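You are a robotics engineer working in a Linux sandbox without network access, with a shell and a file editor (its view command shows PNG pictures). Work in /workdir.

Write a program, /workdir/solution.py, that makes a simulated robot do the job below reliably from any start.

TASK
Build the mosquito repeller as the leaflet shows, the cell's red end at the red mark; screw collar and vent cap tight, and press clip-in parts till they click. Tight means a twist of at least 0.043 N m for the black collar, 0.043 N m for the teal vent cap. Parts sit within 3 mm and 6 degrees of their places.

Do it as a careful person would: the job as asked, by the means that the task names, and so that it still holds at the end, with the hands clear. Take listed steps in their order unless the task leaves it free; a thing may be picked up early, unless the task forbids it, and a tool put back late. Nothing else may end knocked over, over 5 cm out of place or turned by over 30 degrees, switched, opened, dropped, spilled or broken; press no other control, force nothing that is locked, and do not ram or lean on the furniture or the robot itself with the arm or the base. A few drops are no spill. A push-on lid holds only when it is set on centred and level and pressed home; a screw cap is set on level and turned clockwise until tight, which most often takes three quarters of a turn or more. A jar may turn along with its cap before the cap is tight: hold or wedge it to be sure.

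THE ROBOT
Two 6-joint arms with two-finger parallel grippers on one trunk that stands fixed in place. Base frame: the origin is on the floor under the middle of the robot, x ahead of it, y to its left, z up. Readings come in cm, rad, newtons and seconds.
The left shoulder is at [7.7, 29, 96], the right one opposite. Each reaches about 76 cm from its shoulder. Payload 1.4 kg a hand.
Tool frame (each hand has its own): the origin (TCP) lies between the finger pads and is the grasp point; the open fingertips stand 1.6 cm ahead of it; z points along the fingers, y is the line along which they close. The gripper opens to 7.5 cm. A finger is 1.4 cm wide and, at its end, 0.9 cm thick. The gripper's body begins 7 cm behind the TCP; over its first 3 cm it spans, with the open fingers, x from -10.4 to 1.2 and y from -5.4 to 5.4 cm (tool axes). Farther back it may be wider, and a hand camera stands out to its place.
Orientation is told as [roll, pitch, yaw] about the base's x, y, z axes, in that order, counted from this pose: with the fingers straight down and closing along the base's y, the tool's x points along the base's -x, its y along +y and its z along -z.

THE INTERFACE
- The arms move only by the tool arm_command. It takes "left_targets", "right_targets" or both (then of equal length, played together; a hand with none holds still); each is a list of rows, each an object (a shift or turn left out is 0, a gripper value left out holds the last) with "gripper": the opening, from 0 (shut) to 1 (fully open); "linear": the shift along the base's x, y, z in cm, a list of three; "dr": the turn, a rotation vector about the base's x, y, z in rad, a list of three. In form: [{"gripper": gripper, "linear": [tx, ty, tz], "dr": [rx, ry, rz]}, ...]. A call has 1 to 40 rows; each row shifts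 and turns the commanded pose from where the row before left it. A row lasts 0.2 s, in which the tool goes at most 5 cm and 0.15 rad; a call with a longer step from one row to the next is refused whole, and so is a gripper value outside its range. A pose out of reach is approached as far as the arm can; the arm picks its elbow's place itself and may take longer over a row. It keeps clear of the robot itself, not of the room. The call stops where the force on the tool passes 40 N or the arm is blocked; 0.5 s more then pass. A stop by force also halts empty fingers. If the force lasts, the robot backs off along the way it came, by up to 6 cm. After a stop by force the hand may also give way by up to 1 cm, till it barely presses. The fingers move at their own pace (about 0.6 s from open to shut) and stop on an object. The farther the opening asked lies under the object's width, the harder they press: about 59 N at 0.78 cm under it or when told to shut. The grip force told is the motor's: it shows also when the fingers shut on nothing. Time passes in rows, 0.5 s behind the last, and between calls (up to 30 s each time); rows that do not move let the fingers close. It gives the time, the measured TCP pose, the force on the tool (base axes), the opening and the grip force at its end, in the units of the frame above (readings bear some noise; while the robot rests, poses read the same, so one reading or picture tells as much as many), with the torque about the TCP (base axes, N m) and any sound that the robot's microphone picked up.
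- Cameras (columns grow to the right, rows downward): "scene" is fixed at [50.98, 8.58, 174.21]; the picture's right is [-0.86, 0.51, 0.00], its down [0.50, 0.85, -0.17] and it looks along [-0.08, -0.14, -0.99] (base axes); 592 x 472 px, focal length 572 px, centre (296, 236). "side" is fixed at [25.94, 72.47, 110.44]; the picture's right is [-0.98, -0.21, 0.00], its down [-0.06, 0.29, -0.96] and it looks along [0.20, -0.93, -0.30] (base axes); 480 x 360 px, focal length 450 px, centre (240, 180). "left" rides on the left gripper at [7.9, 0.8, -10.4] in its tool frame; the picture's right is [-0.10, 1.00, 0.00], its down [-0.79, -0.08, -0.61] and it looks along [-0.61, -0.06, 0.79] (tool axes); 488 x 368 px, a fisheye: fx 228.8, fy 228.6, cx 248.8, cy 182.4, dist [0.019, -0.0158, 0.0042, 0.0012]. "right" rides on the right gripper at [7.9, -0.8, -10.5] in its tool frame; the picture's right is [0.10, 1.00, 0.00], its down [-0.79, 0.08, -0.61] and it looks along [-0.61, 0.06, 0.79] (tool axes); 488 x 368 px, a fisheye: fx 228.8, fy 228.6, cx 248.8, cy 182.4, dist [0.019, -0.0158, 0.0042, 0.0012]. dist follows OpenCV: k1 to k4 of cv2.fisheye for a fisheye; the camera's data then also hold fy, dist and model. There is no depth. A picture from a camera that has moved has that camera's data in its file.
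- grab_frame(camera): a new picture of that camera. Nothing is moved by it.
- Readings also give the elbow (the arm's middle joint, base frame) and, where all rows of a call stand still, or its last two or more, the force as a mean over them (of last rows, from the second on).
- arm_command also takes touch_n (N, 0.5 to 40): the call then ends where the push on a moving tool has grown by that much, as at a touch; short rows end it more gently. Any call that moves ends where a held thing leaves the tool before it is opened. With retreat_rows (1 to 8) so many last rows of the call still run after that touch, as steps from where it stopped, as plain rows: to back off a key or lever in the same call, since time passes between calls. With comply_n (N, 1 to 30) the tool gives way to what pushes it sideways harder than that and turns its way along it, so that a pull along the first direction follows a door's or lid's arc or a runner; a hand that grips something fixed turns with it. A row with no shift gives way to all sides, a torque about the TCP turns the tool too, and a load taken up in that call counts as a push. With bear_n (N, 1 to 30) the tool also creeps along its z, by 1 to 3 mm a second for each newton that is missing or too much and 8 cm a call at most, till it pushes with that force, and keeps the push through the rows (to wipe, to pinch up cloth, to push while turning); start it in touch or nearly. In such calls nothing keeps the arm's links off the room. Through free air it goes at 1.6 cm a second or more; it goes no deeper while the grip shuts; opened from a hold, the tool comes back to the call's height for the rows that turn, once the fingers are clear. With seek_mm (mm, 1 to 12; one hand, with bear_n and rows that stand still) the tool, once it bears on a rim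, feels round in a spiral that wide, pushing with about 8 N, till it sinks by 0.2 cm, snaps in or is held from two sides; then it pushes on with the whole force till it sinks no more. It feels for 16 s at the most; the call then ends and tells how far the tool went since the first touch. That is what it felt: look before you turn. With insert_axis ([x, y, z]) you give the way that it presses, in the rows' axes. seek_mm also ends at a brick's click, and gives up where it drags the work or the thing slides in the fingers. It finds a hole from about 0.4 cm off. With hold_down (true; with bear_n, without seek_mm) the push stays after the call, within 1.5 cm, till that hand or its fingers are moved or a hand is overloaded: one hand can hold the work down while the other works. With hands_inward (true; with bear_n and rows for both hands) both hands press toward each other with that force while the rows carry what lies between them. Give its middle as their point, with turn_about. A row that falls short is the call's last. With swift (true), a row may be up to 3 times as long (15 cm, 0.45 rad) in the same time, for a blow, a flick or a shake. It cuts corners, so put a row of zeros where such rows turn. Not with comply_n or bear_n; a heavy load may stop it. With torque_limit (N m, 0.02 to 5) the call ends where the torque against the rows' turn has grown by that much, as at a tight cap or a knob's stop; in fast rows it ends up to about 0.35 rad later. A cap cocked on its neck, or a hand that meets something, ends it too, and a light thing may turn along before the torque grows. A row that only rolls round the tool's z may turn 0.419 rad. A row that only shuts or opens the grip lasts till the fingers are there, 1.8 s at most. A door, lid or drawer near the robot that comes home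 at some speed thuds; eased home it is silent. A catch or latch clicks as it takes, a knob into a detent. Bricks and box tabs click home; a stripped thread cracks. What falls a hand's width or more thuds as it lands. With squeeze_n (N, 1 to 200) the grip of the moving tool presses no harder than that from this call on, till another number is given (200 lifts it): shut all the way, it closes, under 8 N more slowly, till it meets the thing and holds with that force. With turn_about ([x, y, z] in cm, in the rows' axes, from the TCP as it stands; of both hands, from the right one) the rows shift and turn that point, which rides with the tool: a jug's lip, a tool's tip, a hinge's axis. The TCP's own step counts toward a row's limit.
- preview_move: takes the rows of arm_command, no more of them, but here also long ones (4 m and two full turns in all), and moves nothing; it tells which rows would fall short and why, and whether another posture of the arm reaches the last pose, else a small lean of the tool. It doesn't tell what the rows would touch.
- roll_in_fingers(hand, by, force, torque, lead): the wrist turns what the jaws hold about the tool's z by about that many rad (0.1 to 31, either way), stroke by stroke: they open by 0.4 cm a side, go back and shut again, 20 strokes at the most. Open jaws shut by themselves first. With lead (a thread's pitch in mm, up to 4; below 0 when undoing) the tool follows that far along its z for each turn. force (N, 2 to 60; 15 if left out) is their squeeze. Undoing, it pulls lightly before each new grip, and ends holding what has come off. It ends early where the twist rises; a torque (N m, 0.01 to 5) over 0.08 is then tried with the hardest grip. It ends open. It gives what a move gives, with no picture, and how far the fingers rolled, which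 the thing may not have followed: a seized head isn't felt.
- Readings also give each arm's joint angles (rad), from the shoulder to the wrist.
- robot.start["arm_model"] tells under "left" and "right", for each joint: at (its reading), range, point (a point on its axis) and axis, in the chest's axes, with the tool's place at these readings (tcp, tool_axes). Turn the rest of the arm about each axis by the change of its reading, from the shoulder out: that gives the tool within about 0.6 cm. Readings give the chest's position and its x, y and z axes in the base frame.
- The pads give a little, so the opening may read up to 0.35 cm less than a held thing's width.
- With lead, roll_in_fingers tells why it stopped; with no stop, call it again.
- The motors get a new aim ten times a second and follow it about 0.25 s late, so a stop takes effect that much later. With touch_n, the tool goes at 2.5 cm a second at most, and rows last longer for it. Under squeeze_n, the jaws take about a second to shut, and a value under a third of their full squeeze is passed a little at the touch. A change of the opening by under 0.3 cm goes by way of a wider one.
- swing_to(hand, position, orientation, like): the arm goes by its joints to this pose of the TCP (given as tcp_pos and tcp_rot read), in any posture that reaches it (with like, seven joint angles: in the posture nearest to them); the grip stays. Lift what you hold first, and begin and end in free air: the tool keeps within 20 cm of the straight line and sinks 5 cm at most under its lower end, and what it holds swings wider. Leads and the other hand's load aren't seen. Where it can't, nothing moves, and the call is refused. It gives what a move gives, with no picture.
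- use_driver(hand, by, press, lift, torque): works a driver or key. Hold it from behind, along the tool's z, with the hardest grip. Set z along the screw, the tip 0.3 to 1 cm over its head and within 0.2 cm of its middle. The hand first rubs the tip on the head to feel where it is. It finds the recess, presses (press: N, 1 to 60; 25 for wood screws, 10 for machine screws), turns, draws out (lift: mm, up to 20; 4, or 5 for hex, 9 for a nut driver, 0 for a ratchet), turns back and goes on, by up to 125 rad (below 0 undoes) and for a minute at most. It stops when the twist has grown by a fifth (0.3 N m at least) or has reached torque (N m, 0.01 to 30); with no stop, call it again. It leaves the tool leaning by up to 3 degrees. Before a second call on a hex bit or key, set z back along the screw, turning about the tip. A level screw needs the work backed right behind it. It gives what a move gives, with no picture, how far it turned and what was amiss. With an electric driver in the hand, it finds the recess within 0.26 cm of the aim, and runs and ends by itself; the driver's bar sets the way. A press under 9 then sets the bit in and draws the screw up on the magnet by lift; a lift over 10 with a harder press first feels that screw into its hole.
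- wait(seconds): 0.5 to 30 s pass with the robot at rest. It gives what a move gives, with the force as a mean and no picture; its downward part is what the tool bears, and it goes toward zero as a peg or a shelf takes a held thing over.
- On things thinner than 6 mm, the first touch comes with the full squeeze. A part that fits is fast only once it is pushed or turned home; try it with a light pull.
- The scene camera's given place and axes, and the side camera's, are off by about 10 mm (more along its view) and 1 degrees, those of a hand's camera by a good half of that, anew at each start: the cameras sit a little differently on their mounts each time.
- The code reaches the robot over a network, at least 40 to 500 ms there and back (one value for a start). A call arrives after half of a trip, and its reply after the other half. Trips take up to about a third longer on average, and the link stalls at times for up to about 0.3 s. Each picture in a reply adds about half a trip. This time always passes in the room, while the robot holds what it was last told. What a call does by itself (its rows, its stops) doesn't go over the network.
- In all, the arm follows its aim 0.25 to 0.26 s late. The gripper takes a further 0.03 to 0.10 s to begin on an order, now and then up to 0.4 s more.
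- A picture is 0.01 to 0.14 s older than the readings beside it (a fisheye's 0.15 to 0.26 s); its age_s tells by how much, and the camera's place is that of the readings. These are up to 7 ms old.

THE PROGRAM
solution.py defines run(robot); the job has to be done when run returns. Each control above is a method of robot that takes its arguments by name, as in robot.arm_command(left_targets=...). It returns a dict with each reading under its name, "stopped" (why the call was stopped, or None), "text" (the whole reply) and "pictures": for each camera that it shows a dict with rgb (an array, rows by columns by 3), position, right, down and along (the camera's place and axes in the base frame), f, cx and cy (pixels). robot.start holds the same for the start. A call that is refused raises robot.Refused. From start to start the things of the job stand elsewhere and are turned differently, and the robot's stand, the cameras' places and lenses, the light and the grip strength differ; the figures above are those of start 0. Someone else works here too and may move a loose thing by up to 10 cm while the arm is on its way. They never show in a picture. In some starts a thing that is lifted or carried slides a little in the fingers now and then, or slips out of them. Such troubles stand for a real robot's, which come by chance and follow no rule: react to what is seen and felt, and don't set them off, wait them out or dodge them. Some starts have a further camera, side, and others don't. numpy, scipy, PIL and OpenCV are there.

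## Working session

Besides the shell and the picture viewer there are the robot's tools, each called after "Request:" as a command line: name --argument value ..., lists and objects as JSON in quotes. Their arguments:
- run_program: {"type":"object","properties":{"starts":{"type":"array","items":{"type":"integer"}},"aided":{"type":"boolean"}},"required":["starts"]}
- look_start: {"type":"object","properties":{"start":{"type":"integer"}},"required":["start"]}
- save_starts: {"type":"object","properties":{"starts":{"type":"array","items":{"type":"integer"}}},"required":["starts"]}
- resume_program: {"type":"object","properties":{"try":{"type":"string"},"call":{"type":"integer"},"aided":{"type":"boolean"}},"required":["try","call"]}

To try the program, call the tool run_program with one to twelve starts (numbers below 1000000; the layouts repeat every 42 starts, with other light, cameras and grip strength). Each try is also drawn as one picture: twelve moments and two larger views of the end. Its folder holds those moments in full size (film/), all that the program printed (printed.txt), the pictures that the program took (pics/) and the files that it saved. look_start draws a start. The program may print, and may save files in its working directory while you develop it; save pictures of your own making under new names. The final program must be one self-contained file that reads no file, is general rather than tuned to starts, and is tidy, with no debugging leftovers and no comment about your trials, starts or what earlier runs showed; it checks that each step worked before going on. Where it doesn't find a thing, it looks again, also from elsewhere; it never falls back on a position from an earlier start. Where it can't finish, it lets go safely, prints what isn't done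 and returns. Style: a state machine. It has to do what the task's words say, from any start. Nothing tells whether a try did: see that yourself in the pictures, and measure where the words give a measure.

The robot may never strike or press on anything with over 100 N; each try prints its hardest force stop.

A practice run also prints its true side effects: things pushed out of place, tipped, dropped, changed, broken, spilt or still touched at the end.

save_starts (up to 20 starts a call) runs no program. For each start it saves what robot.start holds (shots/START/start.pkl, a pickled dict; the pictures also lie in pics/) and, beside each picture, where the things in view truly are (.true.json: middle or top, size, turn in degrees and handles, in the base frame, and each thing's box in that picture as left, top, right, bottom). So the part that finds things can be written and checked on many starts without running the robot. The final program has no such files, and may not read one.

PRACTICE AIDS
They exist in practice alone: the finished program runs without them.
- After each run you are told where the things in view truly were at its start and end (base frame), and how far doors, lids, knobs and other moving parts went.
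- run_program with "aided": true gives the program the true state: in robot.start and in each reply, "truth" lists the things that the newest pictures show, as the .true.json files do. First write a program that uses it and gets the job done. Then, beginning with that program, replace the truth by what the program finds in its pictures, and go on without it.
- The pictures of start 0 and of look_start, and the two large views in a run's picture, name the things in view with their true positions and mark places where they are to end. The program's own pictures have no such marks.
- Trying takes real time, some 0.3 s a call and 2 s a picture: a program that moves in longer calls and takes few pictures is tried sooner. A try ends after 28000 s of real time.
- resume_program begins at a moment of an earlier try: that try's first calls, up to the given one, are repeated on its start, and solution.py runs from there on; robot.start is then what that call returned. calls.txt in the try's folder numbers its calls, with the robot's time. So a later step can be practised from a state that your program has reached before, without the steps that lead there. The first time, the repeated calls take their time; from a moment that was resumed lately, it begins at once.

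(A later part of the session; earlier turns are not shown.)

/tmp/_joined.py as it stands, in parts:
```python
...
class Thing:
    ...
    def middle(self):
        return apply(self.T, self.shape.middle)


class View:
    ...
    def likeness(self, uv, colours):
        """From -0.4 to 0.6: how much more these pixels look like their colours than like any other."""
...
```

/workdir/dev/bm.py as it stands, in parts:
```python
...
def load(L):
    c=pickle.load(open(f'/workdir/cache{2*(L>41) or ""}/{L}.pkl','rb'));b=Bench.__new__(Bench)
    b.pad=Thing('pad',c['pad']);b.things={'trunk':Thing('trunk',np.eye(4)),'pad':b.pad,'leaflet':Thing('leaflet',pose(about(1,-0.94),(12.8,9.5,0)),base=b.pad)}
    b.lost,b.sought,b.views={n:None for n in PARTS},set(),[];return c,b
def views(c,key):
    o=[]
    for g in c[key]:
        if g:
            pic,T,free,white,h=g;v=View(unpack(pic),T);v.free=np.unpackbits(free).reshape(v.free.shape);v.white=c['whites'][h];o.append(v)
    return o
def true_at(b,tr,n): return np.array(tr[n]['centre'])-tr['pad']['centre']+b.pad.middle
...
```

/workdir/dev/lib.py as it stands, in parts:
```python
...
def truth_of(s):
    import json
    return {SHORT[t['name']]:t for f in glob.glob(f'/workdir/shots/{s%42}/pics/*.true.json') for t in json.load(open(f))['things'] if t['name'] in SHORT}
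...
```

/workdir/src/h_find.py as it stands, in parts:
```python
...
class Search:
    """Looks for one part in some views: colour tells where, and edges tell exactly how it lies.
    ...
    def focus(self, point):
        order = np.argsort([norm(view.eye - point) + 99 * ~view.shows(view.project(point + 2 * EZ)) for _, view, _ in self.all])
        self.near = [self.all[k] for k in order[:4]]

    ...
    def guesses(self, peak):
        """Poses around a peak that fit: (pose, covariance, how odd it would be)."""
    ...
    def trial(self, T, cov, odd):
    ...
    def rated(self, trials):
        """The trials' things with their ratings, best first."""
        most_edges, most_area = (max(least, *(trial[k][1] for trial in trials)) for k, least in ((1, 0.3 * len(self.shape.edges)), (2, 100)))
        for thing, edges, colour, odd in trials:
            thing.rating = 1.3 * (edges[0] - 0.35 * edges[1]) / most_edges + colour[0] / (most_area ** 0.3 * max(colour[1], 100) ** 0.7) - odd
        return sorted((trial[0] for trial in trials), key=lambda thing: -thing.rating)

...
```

```bash
cd /workdir; cat src/b_arm.py; grep -n -i trunk src/*.py
```

```text
# ---------------------------------------------------------------- the arms

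class Chain:
    """Closed-form kinematics. Joints: azimuth, shoulder, elbow, wrist pitch, wrist lean, roll."""

    REAL = [0, 1, 3, 4, 5, 6]
    ZERO = np.array([0, 0, 1, 1, 1, 0]) * np.pi / 2
    LEAST_ELBOW = -1.05

    def __init__(self, model, chest):
        point = np.array(model["point"])[self.REAL] + chest
        axis = np.array(model["axis"])[self.REAL]
        mirror = np.sign(axis[0, 2])
        self.sign = np.array([mirror, 1, 1, 1, -mirror, -mirror])
        u = self.joints(model["at"])
        self.low, self.high = np.sort(self.joints(np.array(model["range"]).T), axis=0)
        self.low[2] = max(self.low[2], self.LEAST_ELBOW)
        self.base = point[0] * [1, 1, 0]
        wrist = point[5] + axis[5] * ((point[4] - point[5]) @ axis[5])
        links = np.diff([self.base, point[1], point[2], point[3], wrist], axis=0) @ about(2, u[0])
        pitches = np.r_[0, np.cumsum(u[1:4])]
        self.links = np.array([about(1, -a) @ v * [1, 0, 1] for a, v in zip(pitches, links)])
        self.hand = np.array(model["tool_axes"]) @ (model["tcp"] + chest - wrist) * [1, 0, 1]

    def joints(self, reading):
        return (np.asarray(reading)[..., self.REAL] - self.ZERO) * self.sign

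    def frames(self, u):
        yaw = about(2, u[..., 0])
        pitches = np.cumsum(u[..., 1:4], -1)
        turns = [yaw] + [yaw @ about(1, pitches[..., k]) for k in range(3)]
        points = [self.base + 0 * yaw[..., 0]]
        for R, link in zip(turns, self.links):
            points.append(points[-1] + R @ link)
        R = turns[3] @ about(0, u[..., 4]) @ about(2, u[..., 5]) @ DOWN
        axes = [yaw[..., 2]] + [yaw[..., 1]] * 3 + [turns[3][..., 0], -R[..., 2]]
        return pose(R, points[-1] + R @ self.hand), points + points[-1:], axes

    def forward(self, u):
        return self.frames(np.asarray(u))[0]

    def jacobian(self, u, at=None):
        T, points, axes = self.frames(u)
        axes = np.array(axes)
        at = T[:3, 3] if at is None else at
        return np.vstack([cross(axes, at - np.array(points)).T, axes.T])

    def solve(self, T):
        """Joints for tool poses, and how far they stay inside their limits (negative: no)."""
        R = T[..., :3, :3]
        wrist = T[..., :3, 3] - R @ self.hand - self.base
        yaw = np.arctan2(wrist[..., 1], wrist[..., 0])
        M = about(2, -yaw) @ R @ DOWN
        lean = -np.arcsin(np.clip(M[..., 1, 2], -1, 1))
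        pitch = np.arctan2(M[..., 0, 2], M[..., 2, 2])
        roll = np.arctan2(M[..., 1, 0], M[..., 1, 1])
        last = about(1, pitch) @ self.links[3] + self.links[0]
        r = np.hypot(wrist[..., 0], wrist[..., 1]) - last[..., 0]
        z = wrist[..., 2] - last[..., 2]
        d, (a, b) = np.hypot(r, z), norm(self.links[1:3], axis=1)
        bends = np.arctan2(self.links[1:3, 0], self.links[1:3, 2])
        inner = lambda a, b: np.arccos(np.clip((a * a + d * d - b * b) / (2 * a * d), -1, 1))
        upper = np.arctan2(r, z) - inner(a, b) - bends[0]
        fore = np.arctan2(r, z) + inner(b, a) - bends[1]
        u = np.stack([yaw, upper, fore - upper, pitch - fore, lean, roll], -1)
        return u, np.minimum(u - self.low, self.high - u).min(-1)


class Calibration:
    """Kalman filter on how the true arm differs from its readings.

    State: joint offsets, play, sag under weight, a shift of the base, and a local
    remainder that is forgotten as the arm moves on.
    """

    PLAY = np.array([0.003, 0.001, 0.001, 0.002, 0.003, 0.0045])
    LOCAL = np.array([0.003, 0.003, 0.004, 0.005, 0.004, 0.005])

    def __init__(self, chain):
        self.chain = chain
        self.x = np.r_[np.zeros(6), self.PLAY, np.zeros(12)]
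        self.P = spread(*[0.03] * 6, *[0.0012] * 6, *[0.015] * 3, 2.5, 2.5, 0.5, *self.LOCAL)
        self.side = np.zeros(6)

    def follow(self, step):
        self.side = np.clip(self.side + step / (self.PLAY + 0.001), -1, 1)
        keep = np.exp(-np.abs(step[:5]).sum() / 0.8 - abs(step[5]) / 2)
        scale = np.r_[np.ones(18), [keep] * 6]
        self.x *= scale
        self.P *= np.outer(scale, scale)
        self.P[18:, 18:] += spread(*self.LOCAL) * (1 - keep ** 2) + 0.0002 ** 2 * np.eye(6)

    def terms(self, u, side=None):
        """The matrix that takes the state to joint errors."""
        T, points, axes = self.chain.frames(u)
        sag = np.zeros((6, 3))
        weight = 0.7 * points[4] + 0.3 * T[:3, 3]
        for k in range(3):
            sag[k + 1, k] = cross(weight - points[k + 1], -EZ) @ axes[k + 1] / 30
        side = self.side if side is None else side
        return np.hstack([np.eye(6), -np.diag(side), sag, np.zeros((6, 3)), np.eye(6)])

    def true_pose(self, u, side=None):
        return shifted(self.chain.forward(u + self.terms(u, side) @ self.x), self.x[15:18])

    def sensitivity(self, u, at):
        F = self.chain.jacobian(u, at) @ self.terms(u)
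        F[:3, 15:18] = np.eye(3)
        return F

    def joints_for(self, T, side=None):
        """The readings at which the tool truly has pose T."""
        u, _ = self.chain.solve(shifted(T, -self.x[15:18]))
        return u - self.terms(u - self.terms(u, side) @ self.x, side) @ self.x

    def solve(self, T):
        """Approximate readings and margins to the limits for many true poses."""
        u, _ = self.chain.solve(shifted(T, -self.x[15:18]))
        u = u - self.x[:6]
        return u, np.minimum(u - self.chain.low, self.chain.high - u).min(-1)

    def learn(self, F, prior, change, posterior):
        gain = self.P @ F.T @ np.linalg.inv(prior)
        self.x += gain @ change
        self.P -= gain @ (prior - posterior) @ gain.T


class Stopped(Trouble):
    """The robot has cut a move short."""


class Arm:
    """Moves one arm in joint space, leading each joint by its friction."""

    OPEN = 7.5
    LEVER = np.array([40, 35, 35, 24, 17, 6.0])
    FRICTION = np.array([6.4, 2.7, 14.5, 11.7, 11, 10.8]) / 1000
    FRICTION_PER_REACH = np.array([0, 0.52, 0, 0, 0, 0]) / 1000
    SAG = np.array([0, -3, -3, 0, 0, 0]) / 1000
    PULSES = (0.5, 1, 0.4, 1, 0.4, 1, 0.3, 0)
    STIFFNESS = np.array([80, 80, 80, 10, 10, 10.0])
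    SHOULDER = np.eye(6)[1]

    def __init__(self, robot, name, sounds):
        self.robot, self.name, self.sounds = robot, name, sounds
        self.chain = Chain(robot.start["arm_model"][name], np.array(robot.start["chest position"]))
        self.cal = Calibration(self.chain)
        self.trim, self.u = np.zeros((2, 6)), None
        self.read(robot.start)
        self.aim = self.u.copy()
        self.commanded = self.chain.forward(self.aim)

    def read(self, reply):
        self.reading = list(reply[self.name + "_joint angles"])
        u = self.chain.joints(self.reading)
        told = pose(Rotation.from_euler("xyz", reply[self.name + "_tcp_rot"]).as_matrix() @ DOWN, reply[self.name + "_tcp_pos"])
        weights = np.repeat([0.08, 1.3], 3)
        J = weights[:, None] * self.chain.jacobian(u)
        u += np.linalg.solve(J.T @ J + np.eye(6), J.T @ (weights * gap(told, self.chain.forward(u))))
        if self.u is not None:
            self.cal.follow(u - self.u)
        self.u, self.width = u, reply[self.name + "_gripper_width"]
        self.twist = reply[self.name + "_ft_torque"][2]
        for line in reply["text"].splitlines():
            if line.startswith("heard:"):
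                self.sounds += line[6:].replace(",", " ").split()

    @property
    def tool(self):
        return self.cal.true_pose(self.u)

    def send(self, aims, opening=None, **options):
        """Runs one row for each joint aim, adding rows wherever a step would be too long."""
        rows, last = [], self.commanded
        for aim in aims:
            aim = np.clip(aim, self.chain.low - [0, 0, 0.2, 0, 0, 0] + 0.005, self.chain.high - 0.005)
            d = gap(self.chain.forward(aim), last)
            n = int(max(norm(d[:3]) / 4.9, norm(d[3:]) / 0.147)) + 1
            rows += [d / n] * n
            last, self.aim = nudged(last, d), aim
        while rows:
            batch, rows = rows[:40], rows[40:]
            targets = [{"linear": d[:3].tolist(), "dr": d[3:].tolist()} for d in batch]
            if opening is not None:
                targets[0]["gripper"] = float(np.clip(opening / self.OPEN, 0, 1))
            reply = self.robot.arm_command(**{self.name + "_targets": targets}, **options)
            self.read(reply)
            if reply["stopped"] or "out of reach" in reply["text"]:
                self.resync()
                raise Stopped(f"the {self.name} arm did not get through: {reply['stopped'] or 'out of reach'}")
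        self.commanded = last

    def resync(self):
        """A stop shifts the commanded pose; this sets it to where the arm stands."""
        self.aim = self.u.copy()
        self.commanded = T = self.chain.forward(self.aim)
        try:
            self.read(self.robot.swing_to(hand=self.name, position=T[:3, 3].tolist(), like=self.reading,
                                          orientation=Rotation.from_matrix(T[:3, :3] @ DOWN).as_euler("xyz").tolist()))
        except self.robot.Refused:
            pass

    def led(self, u, heading):
        """The aim at which the joints slide to u (heading 1 or -1) or rest there (0)."""
        points = self.chain.frames(u)[1]
        friction = self.FRICTION + self.FRICTION_PER_REACH * norm((points[4] - points[1])[:2])
        return u + self.SAG + self.trim.mean(0) + heading * (friction + (self.trim[1] - self.trim[0]) / 2)

    def heading(self, step):
        return np.sign(step) * (np.abs(step) * self.LEVER > 0.012)

    def adapt(self, goal, heading):
        """A joint that fell short or went too far gets more or less lead the next time."""
        change = 0.2 * np.clip(goal - self.u, -0.006, 0.006)
        self.trim = np.clip(self.trim + change * np.array([heading < 0, heading > 0]), -0.004, 0.004)

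    def follow(self, path, opening=None, free=True, ease=True, **options):
        """Passes through joint waypoints, one to a row; at the last it eases off or keeps up its pull."""
        headings = self.heading(np.diff([self.u, *path], axis=0))
        aims = [self.led(u, heading) for u, heading in zip(path, headings)]
        moved = np.abs(path[-1] - self.u) > 0.01
        self.send([*aims, aims[-1], *[aims[-1], self.led(path[-1], 0.3 * headings[-1])] * ease], opening, **options)
        self.adapt(path[-1], headings[-1] * moved * free)

    def nudge(self, step, free=True):
        """A small true step. Short pulses beyond the friction move a joint more evenly than a steady pull."""
        side = np.clip(self.cal.side + step / (self.cal.PLAY + 0.001), -1, 1)
        step = step + 0.7 * (side - self.cal.side) * self.cal.x[6:12]
        heading = self.heading(step)
        goal = self.u + step * np.abs(heading)
        self.send([self.led(goal, share * heading) + 0.002 * share * heading for share in self.PULSES])
        self.adapt(goal, heading * free)

    def slopes(self, point):
        """How a point of the tool moves, and the tool turns, with each joint."""
        return self.chain.jacobian(self.u, apply(self.chain.forward(self.u), point))

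    def settle(self, T, point, within, tilt, above=(-0.08, 0.08), free=True):
        """Servoes a point of the tool to a range of heights above its place in pose T, from where a dip leads there.

        The shoulder and the wrist do this alone unless the tool would end up askew. Returns how far the point went.
        """
        start, fine, wanted = apply(self.tool, point), [1, 3, 4, 5], [0, 1, 2, 5]
        for _ in range(5):
            J = self.slopes(point)
            miss = np.r_[apply(T, point) - apply(self.tool, point), gap(T, self.tool)[3:]]
            step, rise = np.zeros(6), self.SHOULDER / J[2, 1]
            step[fine] = np.linalg.solve(J[np.ix_(wanted, fine)], miss[wanted])
            height, aside = -step[1] * J[2, 1], norm(J[:2, 3:] @ step[3:])
            if free and norm((miss - J @ step)[3:]) > tilt:
                step = np.linalg.solve(J, miss) + above[1] * rise if height > above[1] - 0.2 else (above[1] - height) * rise
            elif not above[0] < height < above[1]:
                step += np.mean(above) * rise
            elif aside > within or abs(step[5]) > 0.7 * tilt:
                step[1] = 0
            else:
                break
            self.nudge(step, free and height > above[0] - 0.1)
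        return norm((apply(self.tool, point) - start)[:2])

    def dip(self, depth, point):
        """Sinks by the shoulder alone: on a slant, but along a line that friction can't bend."""
        step = -depth / self.slopes(point)[2, 1] * self.SHOULDER
        self.send([self.led(self.u + share * step, self.heading(step)) for share in (0.2, 0.4, 0.6, 0.8, 1, 1)])

    def push(self, force, point):
        """Bears down with a point of the tool (N)."""
        J = self.slopes(point)
        aim = self.led(self.u, self.heading(np.linalg.solve(J, -np.eye(6)[2])) * [0, 1, 1, 0, 0, 0])
        aim -= J[2] * force / 100 / self.STIFFNESS
        self.send([self.aim + share * (aim - self.aim) for share in (0.25, 0.5, 0.75, 1, 1, 1)])

    def rub(self, point):
        """Slides a point of the tool to and fro under a light load, with a pull that adapts to the friction. True if it sinks in."""
        start, pull, joints = apply(self.tool, point), 0.6, [1, 3, 4]
        for k in range(8):
            here, J, step = apply(self.tool, point), self.slopes(point)[:3], np.zeros(6)
            way = (start - here + (0.15 + 0.02 * k) * about(2, 2.6 * k)[:, 0]) * [1, 1, 0]
            step[joints] = np.linalg.solve(J[:, joints], way - 0.1 * EZ)
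            aim = self.led(self.u + step, self.heading(step)) + (pull * unit(way) - 1.5 * EZ) @ J / 100 / self.STIFFNESS
            self.send([self.aim + share * (aim - self.aim) for share in (0.5, 0.8, 1, 1)])
            there = apply(self.tool, point)
            if there[2] < start[2] - 0.2:
                return True
            pull = np.clip(pull + 1.5 * (norm(way) - (there - here) @ unit(way)), 0, 2.5)
        return False

    def relax(self):
        self.send([self.led(self.u, 0)] * 2)

    def grip(self, opening, **options):
        self.send([self.aim], opening, **options)
src/c_shapes.py:156:    "trunk": Shape(BLACK, 20).box((-12, -44, 81), (16.5, 44, 86.5))
src/j_bench.py:18:        self.things, self.lost, self.views = {"trunk": Thing("trunk", np.eye(4))}, {}, []
src/j_bench.py:90:            self.things["trunk"].T = pose(t=hand.cal.x[15:18] * [1, 1, 0])
```

```bash
cd /workdir; sed -n 1,257p src/d_vision.py
```

```text
# ---------------------------------------------------------------- fitting shapes to pictures

# For each colour: the mean of (log red/green, log blue/green, log brightness), taken relative
# to the pad, and the lower triangle of the root of its covariance.
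COLOURS = np.array([
    (0.245, -0.582, 0.018, 0.030, -0.073, 0.062, -0.001, 0.020, 0.266),
    (-0.003, 0.003, -0.036, 0.016, -0.001, 0.015, 0.017, 0.035, 0.181),
    (0.078, -0.112, 0.295, 0.024, -0.023, 0.029, -0.040, 0.166, 0.288),
    (0.071, -0.110, -0.850, 0.059, -0.106, 0.063, 0.004, 0.130, 0.280),
    (-0.612, -0.092, -0.045, 0.130, -0.007, 0.027, 0.061, -0.013, 0.319),
    (-0.445, -0.407, -0.071, 0.070, 0.034, 0.029, -0.014, -0.029, 0.241),
    (-0.589, -0.744, -0.109, 0.138, 0.019, 0.077, -0.065, 0.119, 0.292),
    (0.879, -0.182, -0.171, 0.144, -0.031, 0.041, -0.020, 0.006, 0.244),
    (0.460, -0.720, -0.250, 0.070, -0.170, 0.117, 0.066, 0.010, 0.361),
    (0.522, -0.227, -0.188, 0.079, -0.054, 0.044, 0.135, -0.024, 0.353),
    (0.133, -0.218, -0.064, 0.028, -0.032, 0.031, 0.116, 0.007, 0.284)], np.float32)

VIVID = (TEAL, GREEN, LIME, RED, AMBER, BROWN)
FOUND, SURE = 0.4, 0.75     # ratings of a fit


class Thing:
    """A shape with a pose and its covariance. A fitted part rides on its base; a level one rests flat."""

    snug = False        # it sits in its hollow in the pad

    def __init__(self, name, T, cov=None, base=None, shape=None, level=False):
        self.name, self.local, self.cov, self.base = name, T, cov, base
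        self.shape, self.level = shape or SHAPES[name], level
        self.rating = self.lead = 0.0       # how well it fits the pictures, and by how much better than in another attitude

    @property
    def T(self):
        return self.local if self.base is None else self.base.T @ self.local

    @T.setter
    def T(self, T):
        self.local, self.base = T, None

    @property
    def middle(self):
        return apply(self.T, self.shape.middle)


class View:
    """A picture, with the camera's pose and the pixels that the hand itself covers."""

    def __init__(self, picture, T=None, cov=None):
        self.image = cv2.GaussianBlur(picture["rgb"].astype(np.float32), (0, 0), 0.6)
        self.focal = np.array([picture["f"], picture.get("fy", picture["f"])])
        self.centre = np.array([picture["cx"], picture["cy"]]) - 0.5
        self.dist = picture["dist"] if picture.get("model") == "fisheye" else None
        u, _, v = np.linalg.svd(np.array([picture["right"], picture["down"], picture["along"]]).T)
        self.T, self.cov = pose(u @ v, picture["position"]) if T is None else T, cov
        self.free = np.pad(np.ones(np.array(self.image.shape[:2]) - 8, np.uint8), 4)
        if self.dist is not None:
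            self.free *= cv2.circle(np.zeros_like(self.free), self.centre.astype(int), 238, 1, -1)
        self.white, self.sensitivity, self.maps = np.ones(3), None, {}

    @property
    def eye(self):
        return self.T[:3, 3]

    def moved(self, T, cov=None):
        view = copy(self)
        view.T, view.cov = T, self.cov if cov is None else cov
        return view

    def project(self, X):
        return self.pixels((np.asarray(X, float) - self.eye) @ self.T[:3, :3])

    def pixels(self, X):
        if self.dist is None:
            return self.centre + self.focal * X[..., :2] / np.maximum(X[..., 2:], 1e-3)
        r = np.hypot(X[..., 0], X[..., 1]) + 1e-9
        angle = np.arctan2(r, X[..., 2])
        s, k = np.minimum(angle * angle, 2.5), self.dist
        angle *= 1 + s * (k[0] + s * (k[1] + s * (k[2] + s * k[3])))
        return self.centre + self.focal * X[..., :2] * (angle / r)[..., None]

    def sample(self, uv, image=None):
        image = self.image if image is None else image
        flat = np.zeros((-(-uv.size // 1024) * 512 + 512, 2), np.float32)
        flat[:uv.size // 2] = uv.reshape(-1, 2)
        values = cv2.remap(image, flat.reshape(-1, 512, 2), None, cv2.INTER_LINEAR)
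        return values.reshape(len(flat), -1)[:uv.size // 2].reshape(uv.shape[:-1] + image.shape[2:])

    def shows(self, uv):
        return self.free[self.cells(uv)] > 0

    def cells(self, uv):
        return tuple(np.clip(uv[..., k] + 0.5, 0, self.free.shape[1 - k] - 1).astype(np.intp) for k in (1, 0))

    def edginess(self, uv, tangent):
        """From -0.3 to 0.7: how clearly an edge runs through these pixels in these directions."""
        if "edges" not in self.maps:
            dx, dy = (cv2.Sobel(self.image, -1, k, 1 - k) / 8 for k in (1, 0))
            channels = []
            for angle in np.arange(6) * np.pi / 6:
                across, along = (((dy * np.cos(a) - dx * np.sin(a)) ** 2).mean(2) for a in np.float32([angle, angle + QUARTER]))
                strength = cv2.dilate(across / (across + 3 * along + 9), np.ones((2, 2)), anchor=(0, 0))
                channels.append((255 * cv2.GaussianBlur(strength, (0, 0), 1.0)).astype(np.uint8))
            self.maps["edges"] = np.array(channels)
        channel = np.rint(np.arctan2(tangent[..., 1], tangent[..., 0]) * 6 / np.pi).astype(int) % 6
        at = self.cells(uv - 0.5)
        return (self.maps["edges"][(channel, *at)] / 255 - 0.3) * self.free[at]

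    def likeness(self, uv, colours):
        """From -0.4 to 0.6: how much more these pixels look like their colours than like any other."""
        if "colours" not in self.maps:
            r, g, b = np.log(self.image * np.float32(75 / self.white) + 12).transpose(2, 0, 1) - np.float32(np.log(87))
            odds = []
            for m0, m1, m2, l00, l10, l11, l20, l21, l22 in COLOURS:
                u = (r - g - m0) / l00
                v = (b - g - m1 - l10 * u) / l11
                w = ((r + g + b) / 3 - m2 - l20 * u - l21 * v) / l22
                odds.append((1 + (u * u + v * v + w * w) / 4) ** -3.5 / (l00 * l11 * l22))
            rest = odds[WOOD] + odds[SLATE] + 0.05 * sum(odds[TEAL:BEIGE]) + 0.01 * odds[WHITE] + 0.03
            self.maps["colours"] = np.array([(255 * p / (p + rest)).astype(np.uint8) for p in odds])
        at = self.cells(uv)
        return (self.maps["colours"][(colours, *at)] / 255 - 0.4) * self.free[at]

    def without(self, things, border=1):
        """The same view with these things blanked out."""
        view = copy(self)
        view.free = self.free.copy()
        for thing in things:
            X = apply(thing.T, np.vstack([thing.shape.edges[:, :3], thing.shape.corners]))
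            X = X[unit(X - self.eye) @ self.T[:3, 2] > 0.2]
            if len(X) > 2:
                hull = cv2.convexHull(np.rint(self.project(X)).astype(np.int32))
                cv2.polylines(cv2.fillConvexPoly(view.free, hull, 0), [hull], True, 0, border)
        return view

    def unhidden(self, X, others):
        clear, rays = np.ones(len(X), bool), unit(X - self.eye)
        for other in others:
            to = other.middle - self.eye
            near = np.flatnonzero(clear & ((rays @ to) ** 2 > to @ to - other.shape.radius ** 2))
            if len(near):
                back = inverse(other.T)
                clear[near] = ~other.shape.hides(apply(back, X[near]), apply(back, self.eye))
        return clear

    def contour(self, thing, scene):
        """Visible edge points of a thing: in space, in the picture, their normals and kinds."""
        T = thing.T
        eye = apply(inverse(T), self.eye)
        points, along, side, kind, rim, keep = thing.shape.outline(eye)
        X = apply(T, points)
        uv = self.project(X + 0.01 * np.stack([0 * X, along @ T[:3, :3].T, side @ T[:3, :3].T]))
        keep &= self.shows(uv[0])
        keep[keep] = ~thing.shape.hides((points + 0.04 * side * rim[:, None])[keep], eye)
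        keep[keep] = self.unhidden(X[keep], [o for o in scene if o.name != thing.name])
        outer = keep & rim & (kind <= SIDE)
        outer[outer] = ~thing.shape.hides(2 * (points + 0.1 * side)[outer] - eye, eye)
        normal = unit(uv[1] - uv[0])[:, ::-1] * [1, -1]
        normal *= np.sign((normal * (uv[2] - uv[0])).sum(1))[:, None]
        return X[keep], uv[0, keep], normal[keep], np.where(outer, OUTLINE, kind)[keep]

    def find_edges(self, uv, normal, kind, reach, colour):
        """How far along each normal the picture's edge lies (px), and how distinct it is.

        The outline of a brightly coloured thing can't be an edge that has the same colour beyond it.
        """
        s = np.arange(-reach - 0.5, reach + 0.6, 0.5)
        line = uv[:, None] + s[:, None] * normal[:, None]
        tangent = normal[:, None, ::-1] * [1, -1]
        colours = self.sample(np.stack([line - tangent, line, line + tangent])).mean(0)
        change = colours[:, 2:] - colours[:, :-2]
        light = change.mean(2)
        g = np.sqrt(light ** 2 + 1.5 * ((change - light[..., None]) ** 2).sum(2))
        signed = np.maximum([light, -light, 0.7 * (change[..., 0] - change[..., 2])], 0)
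        g, s = np.choose(kind[:, None], [g, g, g, g, *signed, g]), s[1:-1]
        peak = (g[:, 1:-1] >= g[:, :-2]) & (g[:, 1:-1] > g[:, 2:])
        if colour in VIVID:
            beyond = self.likeness(line[:, 2:-2] + 2.5 * normal[:, None], colour)
            peak = peak * (1 - 1.5 * np.maximum(beyond, 0) * (kind == OUTLINE)[:, None])
        j = (peak * np.sqrt(g[:, 1:-1]) * np.exp(-0.5 * (s[1:-1] / (0.6 * reach)) ** 2)).argmax(1)
        i = np.arange(len(g))
        a, b, c = g[i, j], g[i, j + 1], g[i, j + 2]
        offset = s[j + 1] + 0.5 * np.clip(0.5 * (a - c) / np.minimum(a - 2 * b + c, -1e-6), -1, 1)
        return offset, peak[i, j] * b * b / (b * b + 16)

    def slope(self, X, normal):
        """Pixels along each normal for each cm that X moves."""
        uv = self.project(X + 0.01 * np.vstack([np.zeros(3), np.eye(3)])[:, None])
        return ((uv[1:] - uv[0]) * normal).sum(2).T / 0.01

    def skin(self, thing, scene, masked=True):
        """Visible skin points of a thing: pixels, colours and the area of each (px)."""
        skin, eye = thing.shape.skin, apply(inverse(thing.T), self.eye)
        to = eye - skin[:, :3]
        facing = (skin[:, 3:6] * unit(to)).sum(1)
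        X = apply(thing.T, skin[:, :3])
        uv = self.project(X)
        keep = (facing > 0.15) & (skin[:, 7] != UNKNOWN) & (self.shows(uv) | (not masked))
        keep[keep] = ~thing.shape.hides(skin[keep, :3] + 0.04 * skin[keep, 3:6], eye)
        keep[keep] = self.unhidden(X[keep], [o for o in scene if o.name != thing.name])
        area = skin[:, 6] * facing * self.focal.prod() / (to * to).sum(1)
        return uv[keep], skin[keep, 7].astype(int), area[keep]


def best_nudge(view, things, scene, centre, cov):
    """The motion of some things about a centre, as likely as cov tells, that best lays their edges on the picture's."""
    contours = [view.contour(thing, scene) for thing in things]
    colours = [np.where(kind == OUTLINE, thing.shape.colour, UNKNOWN) for thing, (*_, kind) in zip(things, contours)]
    X, uv, normal, _, colours = (np.concatenate(column) for column in (*zip(*contours), colours))
    X, uv, normal, colours = (column[::1 + len(X) // 250] for column in (X, uv, normal, colours))
    vivid = np.isin(colours, VIVID)
    slopes, root = np.stack([view.slope(X, axis) for axis in np.eye(2)], 1), np.linalg.cholesky(cov)
    J = np.concatenate([slopes, cross((X - centre)[:, None], slopes)], 2) @ root
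    rng, best = np.random.default_rng(0), np.zeros((1, 6))
    for scale in (1.4, 0.6, 0.25):
        tries = np.vstack([best, best[rng.integers(len(best), size=700)] + scale * rng.normal(size=(700, 6))])
        at = uv + np.moveaxis(J @ tries.T, 2, 0)
        inside, outside = (view.likeness(at[:, vivid] + d * normal[vivid], colours[vivid]) for d in (-2, 2))
        score = view.edginess(at, normal[:, ::-1] * [1, -1]).sum(1) + 0.6 * (inside - outside).sum(1)
        best = tries[np.argsort(0.1 * (tries ** 2).sum(1) - score)[:20]]
    return root @ best[0]


def adjust(views, things, free, scene, reaches, starts=()):
    """Moves the free views and things until the things' edges lie on those in the pictures.

    Their covariances serve as priors and are updated. Returns, for each thing, how many
    of its edge points were matched and how many were in view.
    """
    slots = {id(m): np.arange(6) + 6 * k for k, m in enumerate(free)}
    priors = [(m.T, np.linalg.inv(m.cov)) for m in free]
    for m, T in zip(free, starts):
        m.T = T
    for reach in reaches:
        H, b = np.zeros((6 * len(free),) * 2), np.zeros(6 * len(free))
        for m, (T, information) in zip(free, priors):
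            H[np.ix_(*[slots[id(m)]] * 2)], b[slots[id(m)]] = information, information @ gap(T, m.T)
        matches = {thing.name: np.zeros(2) for thing in things}
        for view, thing in product(views, things):
            X, uv, normal, kind = view.contour(thing, scene)
            if len(X) < 3:
                continue
            offset, weight = view.find_edges(uv, normal, kind, reach, thing.shape.colour)
            matches[thing.name] += (weight * np.exp(-offset ** 2)).sum(), len(X)
            movers = [(m, sign) for m, sign in ((thing.base or thing, 1), (view, -1)) if id(m) in slots]
            if movers:
                slope = view.slope(X, normal)
                J = np.hstack([sign * np.c_[slope, cross(X - m.T[:3, 3], slope)] for m, sign in movers])
                weight /= (1 + (offset / (0.25 * reach)) ** 2) * (0.25 * reach) ** 2
                at = np.concatenate([slots[id(m)] for m, _ in movers])
                H[np.ix_(at, at)] += J.T @ (J * weight[:, None])
                b[at] += J.T @ (weight * offset)
        cov = np.linalg.inv(H) if free else None
        for m in free:
            m.T, m.cov = nudged(m.T, cov[slots[id(m)]] @ b), cov[np.ix_(*[slots[id(m)]] * 2)]
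    return matches
```

```bash
cd /workdir/dev; cat pk.py; cat devrun.py | head -150; sed -n 1,30p ../src/c_shapes.py | grep -n "WOOD"; cat ../build.py
```

```text
"""rank of the true place among the colour peaks"""
from bm import *
from multiprocessing import Pool
LAY2=sorted(int(os.path.basename(f)[:-4]) for f in glob.glob('/workdir/cache2/*.pkl'))
def one(L):
    c,b=load(L);b.views=views(c,'survey');tr=truth_of(L);centre=b.pad.T[:3,3];o={}
    grid=table_grid(centre[:2]-[16,34],centre[:2]+[13,42],.4)
    for n in PARTS:
        p=true_at(b,tr,n)
        if n in NAMES_:
            P=Search(n,b.views,b.scene,b.pad).peaks(grid,8);d=[norm((q-p)[:2]) for q in P];near=[k for k,x in enumerate(d) if x<.8+.45*SHAPES[n].radius]
            o[n]=near[0] if near else 'x%d/%.1f'%(len(P),min(d,default=99))
        R=about(2,np.radians(tr[n]['yaw']))@(about(0,-QUARTER) if n=='cell' else about(1,np.radians(tr[n]['tilt'])));b.place(Thing(n,pose(R,p-R@SHAPES[n].middle)))
    return o
NAMES_=sys.argv[1].split(',') if sys.argv[1]!='all' else PARTS
if __name__=='__main__':
    with Pool(2) as p: R=p.map(one,LAY2,1)
    for n in NAMES_: print(n,*[f'{L}:{r[n]}' for L,r in zip(LAY2,R) if r[n]!=0])
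"""dev wrapper: logging, checkpoints, picture records"""
import os,sys
os.environ['OMP_NUM_THREADS']=os.environ['OPENBLAS_NUM_THREADS']='1'
import lib,re,traceback,json
from lib import *
class Rob:
    def __init__(s,r,n=0): s.r=r;s.n=n;s.start=r.start;s.Refused=r.Refused;s.truth={};s.clock=0;s.note(r.start)
    def note(s,rep):
        s.clock=rep.get('clock',s.clock);s.last=rep
        t=rep.get('truth')
        if t:
            for x in (t['things'] if isinstance(t,dict) else t):
                if x['name'] in SHORT: s.truth[SHORT[x['name']]]=x
    def __getattr__(s,k):
        f=getattr(s.r,k)
        def g(**a):
            rep=f(**a);s.n+=k!='preview_move';s.note(rep);print(s.n,k,{x:y for x,y in a.items() if 'targets' not in x},*[l for l in rep['text'].splitlines() if not re.match('chest|(left|right)_(elbow|joint)|truth',l)],sep=' | ',file=CALLS,flush=True)
            extra=[l for l in rep['text'].splitlines() if re.search('sound|heard|click|thud|crack|short|reach|clear',l,re.I) and 'seek' not in a]
            if extra or rep.get('stopped') and 'torque' not in rep['stopped']: P('   !!',(rep.get('stopped') or '').split('; the comm')[0],*extra)
            return rep
        return g
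def P(*a): print(*[f'{x:.2f}' if isinstance(x,(float,np.floating)) else x for x in a],file=LOG,flush=True)
QUIET=False;LIMIT=1500
MM=np.array([10,10,10,57.3,57.3,57.3])
def f1(v): return '['+' '.join('%.1f'%x for x in v)+']'
def record(view,things,tag,at,size):
    im=cv2.hconcat([closeup(view,at,size,240),closeup(view,at,size,240,things)]);cv2.imwrite(f'L{ROB.n:04d}_{tag}.png',im[...,::-1])
def closeup(v,X,size,n=260,things=()):
    z=unit(X-v.eye);r=unit(np.cross(z,EZ));dn=np.cross(z,r);a,b=np.meshgrid(*[np.linspace(-size,size,n)]*2)
    uv=v.project(X+a[...,None]*r+b[...,None]*dn).astype(np.float32);im=cv2.remap(v.image,uv,None,cv2.INTER_CUBIC)
    im=(255*np.clip(im/np.percentile(im,99.5),0,1)**.8).astype(np.uint8)
    for t in things:
        Q=v.contour(t,things)[0]-v.eye;Q=Q*(norm(X-v.eye)/(Q@z))[:,None]
        for p in Q: cv2.circle(im,tuple(np.round((np.array([p@r,p@dn])/size+1)/2*(n-1)*16).astype(int)),10,(255,0,255),-1,cv2.LINE_AA,4)
    return im
def true_rel(name,ref='foot'):
    t,f=ROB.truth.get(name),ROB.truth.get(ref)
    if not t or not f: return ''
    d=(np.array(t['centre'])-f['centre'])@about(2,np.radians(f['yaw']));return f"TRUE {name} rel {d[0]:.2f} {d[1]:.2f} z{t['foot_top_z'][0]-75:.1f}-{t['foot_top_z'][1]-75:.1f} t{t['tilt']} y{wrap(t['yaw']-f['yaw'],360):.0f}"
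_look=Bench.look
_snap=Hand.snap
def snap(hand):
    v=_snap(hand)
    if BENCH is not None:
        keep=BENCH.views;BENCH.views=[]
        Pk(open(f'K{ROB.n:04d}.pkl','wb')).dump((BENCH,hand.name,LOOKING,pack(ROB.last['pictures'][hand.name]),ROB.truth));BENCH.views=keep
    return v
Hand.snap=snap;BENCH=ROB=None
def replay(f):
    """bench, hand, name, truth; hand.snap gives the recorded picture"""
    b,h,name,pic,tr=Up(open(f,'rb')).load();hand=b.hands[h=='right'];pic=unpack(pic);hand.snap=lambda:hand.view_of(pic);return b,hand,name,tr
def look(b,hand,name=None):
    global BENCH,LOOKING
    BENCH,LOOKING=b,name
    e=hand.tool;t0=b.things[name].T if name in b.things else None;h0=hand.held.T if hand.held else None
    v=_look(b,hand,name);o=[f'  #{ROB.n} look {hand.name[0]}','' if b.views and b.views[-1] is v else 'NOLOC',f1(gap(hand.tool,e)*MM)]
    things=b.scene
    if name in b.things: t=b.things[name];o+=[name,t.rating,f1(gap(t.T,t0)*MM)];at,size=t.middle,min(t.shape.radius,4)+1
    if hand.held:
        o+=['held',hand.held.rating,f1(gap(hand.held.T,h0)*MM)];w=Thing(hand.held.name,v.T@inverse(hand.mount)@hand.held.T);things=things+[w];at,size=w.middle-.5*EZ,w.shape.radius+1
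    if name in b.things or hand.held:
        u=copy(v);u.free=hand.view_of(ROB.last['pictures'][hand.name]).free if 'pictures' in ROB.last and ROB.last['pictures'] else v.free;record(u,things,name or 'held',at,size)
    if not QUIET or 'NOLOC' in o: P(*o)
    return v
Bench.look=look
_search=Bench.search
def search(b,name,grid):
    t=_search(b,name,grid);tr=ROB.truth.get(name);e='';bad=False
    if t and tr and 'pad' in ROB.truth: e=f1((t.middle-b.pad.middle-tr['centre']+ROB.truth['pad']['centre'])*10)+f" tilt {np.degrees(np.arccos(np.clip(t.T[2,2],-1,1))):.0f}/{tr['tilt']} yaw {np.degrees(np.arctan2(t.T[1,0],t.T[0,0])):.0f}/{tr['yaw']}"
    if e: bad=norm(t.middle-b.pad.middle-tr['centre']+ROB.truth['pad']['centre'])>.3 or abs(np.degrees(np.arccos(np.clip(t.T[2,2],-1,1)))-tr['tilt'])>8 or (PARTS[name].turns and abs(wrap(np.degrees(np.arctan2(t.T[1,0],t.T[0,0]))-tr['yaw'],360/PARTS[name].turns))>6 and tr['tilt']<30)
    if not QUIET or not t or t.rating<.5 or bad: P('  search',name,t and t.rating,e)
    return t
Bench.search=search
_measure=Bench.measure
def measure(b,name,views):
    t,e=_measure(b,name,views);P('  seen',name,len(views),t.rating,'rise',e,true_rel(name)[10+len(name):]);return t,e
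Bench.measure=measure
_follow=Arm.follow
def follow(h,path,opening=None,free=True,ease=True,**k):
    u=h.u[5]
    try: _follow(h,path,opening,free,ease,**k)
    except Stopped as e:
        if not ease: TW.append('%.1f:STOP'%(u-h.u[5]))
        raise
    if not ease: TW.append('%.1f:%.2f'%(u-h.u[5],h.twist))
Arm.follow=follow;TW=[]
_rub=Arm.rub
def rub(h,point):
    p0=apply(h.tool,point);tr=[];send=h.send
    def s(*a,**k): send(*a,**k);tr.append(f1((apply(h.tool,point)-p0)*10).replace(' ',','))
    h.send=s
    try: r=_rub(h,point)
    finally: del h.send
    P('  rub',int(r),len(tr),*tr);return r
Arm.rub=rub
_nudge=Arm.nudge
def nudge(h,step,free=True):
    u=h.u;sd=h.cal.side.copy();_nudge(h,step,free);print(ROB.n,h.name[0],int(free),*np.round(np.r_[step*1000,(h.u-u)*1000,sd],1),file=NUDGES,flush=True)
Arm.nudge=nudge;NUDGES=open('/dev/null','w')
lib.print=P;LOG=sys.stdout
class Pk(pickle.Pickler):
    def persistent_id(s,o):
        if isinstance(o,Rob): return 'rob'
        if isinstance(o,Shape): return next((k for k,v in SHAPES.items() if v is o),None)
class Up(pickle.Unpickler):
    def find_class(s,m,n): return (ROB.Refused if ROB else Exception) if n=='Refused' else super().find_class(m,n)
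    def persistent_load(s,k): return ROB if k=='rob' else SHAPES[k]
def checkpoint(job,state):
    import gzip
    b=job.bench;keep=b.views;b.views=[]
    try: Pk(open(f'ck{ROB.n:04d}.pkl','wb')).dump((job,state.__name__,ROB.n,ROB.truth))
    except Exception as e: os.remove(f'ck{ROB.n:04d}.pkl')
    b.views=keep
def begin(robot,resume=None):
    global LOG,CALLS,ROB,NUDGES
    NUDGES=open('nudges.txt','w')
    LOG=open('log.txt','w');CALLS=open('replies.txt','w');ROB=Rob(robot)
    if resume:
        job,state,ROB.n,ROB.truth=Up(open(resume,'rb')).load();return job,getattr(job,state)
    job=Job(ROB);return job,job.survey
def status(job):
    h=job.leg.hand;o=[]
    if h.held and job.leg.final:
        try:
            o+=[f1(job.offset()*10),'r%.1f/%.1f'%(job.carrier.rating,h.held.rating)]
            t,f=ROB.truth.get(job.name),ROB.truth.get('foot')
            foot=job.bench.things['foot'];W=h.tool@h.held.T
            e=(apply(W,h.held.shape.middle)-foot.middle)-(np.array(t['centre'])-f['centre']);x=unit(h.tool[:3,0]*[1,1,0])
            o+=['err',f1(np.array([e@x,e@np.cross(x,EZ),e[2]])*10),'t%.0f'%np.degrees(np.arccos(W[2,2]))]
        except Exception: pass
    return o+[true_rel(job.name)[10+len(job.name):]]
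CHAINS=[STEPS,STEPS[:4],STEPS[4:8],('refill',*STEPS[8:])]
def start_number(): return int(os.getcwd().split('start')[-1])
def drive(job,state,until=None,skip=False):
    while state:
        n=state.__name__;o=[]
        if n=='finish' and skip and len(job.todo)>1:
            P('SKIP',job.name)
            if job.holding: job.hand.open_to(4);job.withdraw(job.hand)
            gone={job.name}
            for k in STEPS:
                if PARTS[k].carrier in gone: gone.add(k)
            job.todo=[k for k in job.todo if k not in gone];job.begin_part()
            if job.todo: state=job.locate;continue
        if n=='pick': o=[job.name,job.leg.hand.name,'final' if job.leg.final else 'free' if job.leg.goals is None else 'stop',f'tilt={np.degrees(np.arccos(min(1,-(squared_up(job.name,job.bench.things[job.name].T)@job.leg.grip)[2,2]))):.0f}',job.leg.cost]
        elif n in VERBOSE: o=status(job)
        if n not in('locate','plan','approach','set_down','align','insert','sink','stroke','wind_back','check') or not QUIET:
            if TW: P('  twists',*TW);TW.clear()
            P(f'{n.upper()} #{ROB.n}',*o)
        if n not in('stroke','wind_back'): checkpoint(job,state)
6:WOOD, SLATE, WHITE, BLACK, TEAL, GREEN, LIME, RED, AMBER, BROWN, BEIGE = range(11)
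import glob,sys
src=''.join(open(f).read() for f in sorted(glob.glob('/workdir/src/*.py')))
open(sys.argv[1] if len(sys.argv)>1 else '/workdir/solution.py','w').write(src)
```

```bash
cd /workdir/dev; export OMP_NUM_THREADS=1; cat bm.py; cat > _t.py <<'E'
from bm import *
import time
L=774
c,b=load(L);b.views=views(c,'survey');tr=truth_of(L)
p=true_at(b,tr,'foot');print(p,tr['foot'],b.pad.T[:3,3])
S=Search('foot',b.views,b.scene,b.pad);S.focus(p)
t=time.time();R=S.rated([S.trial(*g) for g in S.guesses(p*[1,1,0]+75*EZ)]);print([(round(r.rating,2),r.middle.round(1)) for r in R],time.time()-t)
ims=[]
for v in b.views:
    v.likeness(np.zeros((1,2)),WHITE);m=v.maps['colours']
    ims.append(np.vstack([v.image[...,::-1].astype(np.uint8),np.dstack([m[WHITE],m[WHITE],np.minimum(255,2*m[SLATE].astype(int)).astype(np.uint8)])]))
cv2.imwrite('../v/a.png',cv2.resize(np.hstack(ims[-4:]),None,fx=.8,fy=.8))
E
python3 _t.py
```

```text
"""perception benchmark on cached views"""
import sys;sys.path.insert(0,'/workdir/dev')
from lib import *
LAY=sorted(int(os.path.basename(f)[:-4]) for f in glob.glob('/workdir/cache/*.pkl'))
def load(L):
    c=pickle.load(open(f'/workdir/cache{2*(L>41) or ""}/{L}.pkl','rb'));b=Bench.__new__(Bench)
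    b.pad=Thing('pad',c['pad']);b.things={'trunk':Thing('trunk',np.eye(4)),'pad':b.pad,'leaflet':Thing('leaflet',pose(about(1,-0.94),(12.8,9.5,0)),base=b.pad)}
    b.lost,b.sought,b.views={n:None for n in PARTS},set(),[];return c,b
def views(c,key):
    o=[]
    for g in c[key]:
        if g:
            pic,T,free,white,h=g;v=View(unpack(pic),T);v.free=np.unpackbits(free).reshape(v.free.shape);v.white=c['whites'][h];o.append(v)
    return o
def true_at(b,tr,n): return np.array(tr[n]['centre'])-tr['pad']['centre']+b.pad.middle
def tilt(t): return np.degrees(np.arccos(np.clip(t.T[2,2],-1,1)))
def judge(b,tr,n,t):
    if t is None: return True,'none'
    X=apply(t.T,t.shape.corners);d=norm(((X.min(0)+X.max(0))/2-true_at(b,tr,n))[:2]);d=min(d,norm((t.middle-true_at(b,tr,n))[:2]));a=tilt(t)-tr[n]['tilt']
    if n=='wick': a=min(abs(a),abs(180-tilt(t)-tr[n]['tilt']))
    y=wrap(np.degrees(np.arctan2(t.T[1,0],t.T[0,0]))-tr[n]['yaw'],360/PARTS[n].turns) if PARTS[n].turns and tr[n]['tilt']<30 else 0
    return d>.35 or abs(a)>8 or abs(y)>7 or t.rating<FOUND,f"r{t.rating:.2f} lead{t.lead:.2f} d{d:.1f} t{tilt(t):.0f}/{tr[n]['tilt']}"+(f' y{y:.0f}' if abs(y)>4 else '')
def survey(L):
    c,b=load(L);b.views=views(c,'survey');tr=truth_of(L);centre=b.pad.T[:3,3];o=[];t0=time.time()
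    b.search_all(table_grid(centre[:2]-[16,34],centre[:2]+[13,42],.4)) if hasattr(b,'search_all') else None
    for n in PARTS:
        t=b.things.get(n) if hasattr(b,'search_all') else b.search(n,table_grid(centre[:2]-[16,34],centre[:2]+[13,42],.4))
        bad,s=judge(b,tr,n,t)
        if bad: o.append(n+' '+s+(' hint %.1f'%norm((b.lost[n]-true_at(b,tr,n))[:2]) if b.lost.get(n) is not None else ''))
    print(L,'%.0fs'%(time.time()-t0),'; '.join(o),flush=True);return c,b,tr
if __name__=='__main__':
    for L in [int(a) for a in sys.argv[2:]] or LAY[int(sys.argv[1])::2]: survey(L)
[44.8 12.5 76.6] {'name': 'weighted heater foot', 'centre': [45.6, 13.0, 76.6], 'size': [15.2, 10.0, 3.2], 'yaw': -12.0, 'tilt': 0, 'foot_top_z': [75.0, 78.2], 'box': [231, 128, 307, 217]} [ 43. -18.  75.]
[(np.float64(0.29), array([44.8, 12.8, 76.6])), (np.float64(-0.09), array([44.9, 12.8, 76.6]))] 0.7737650871276855
```

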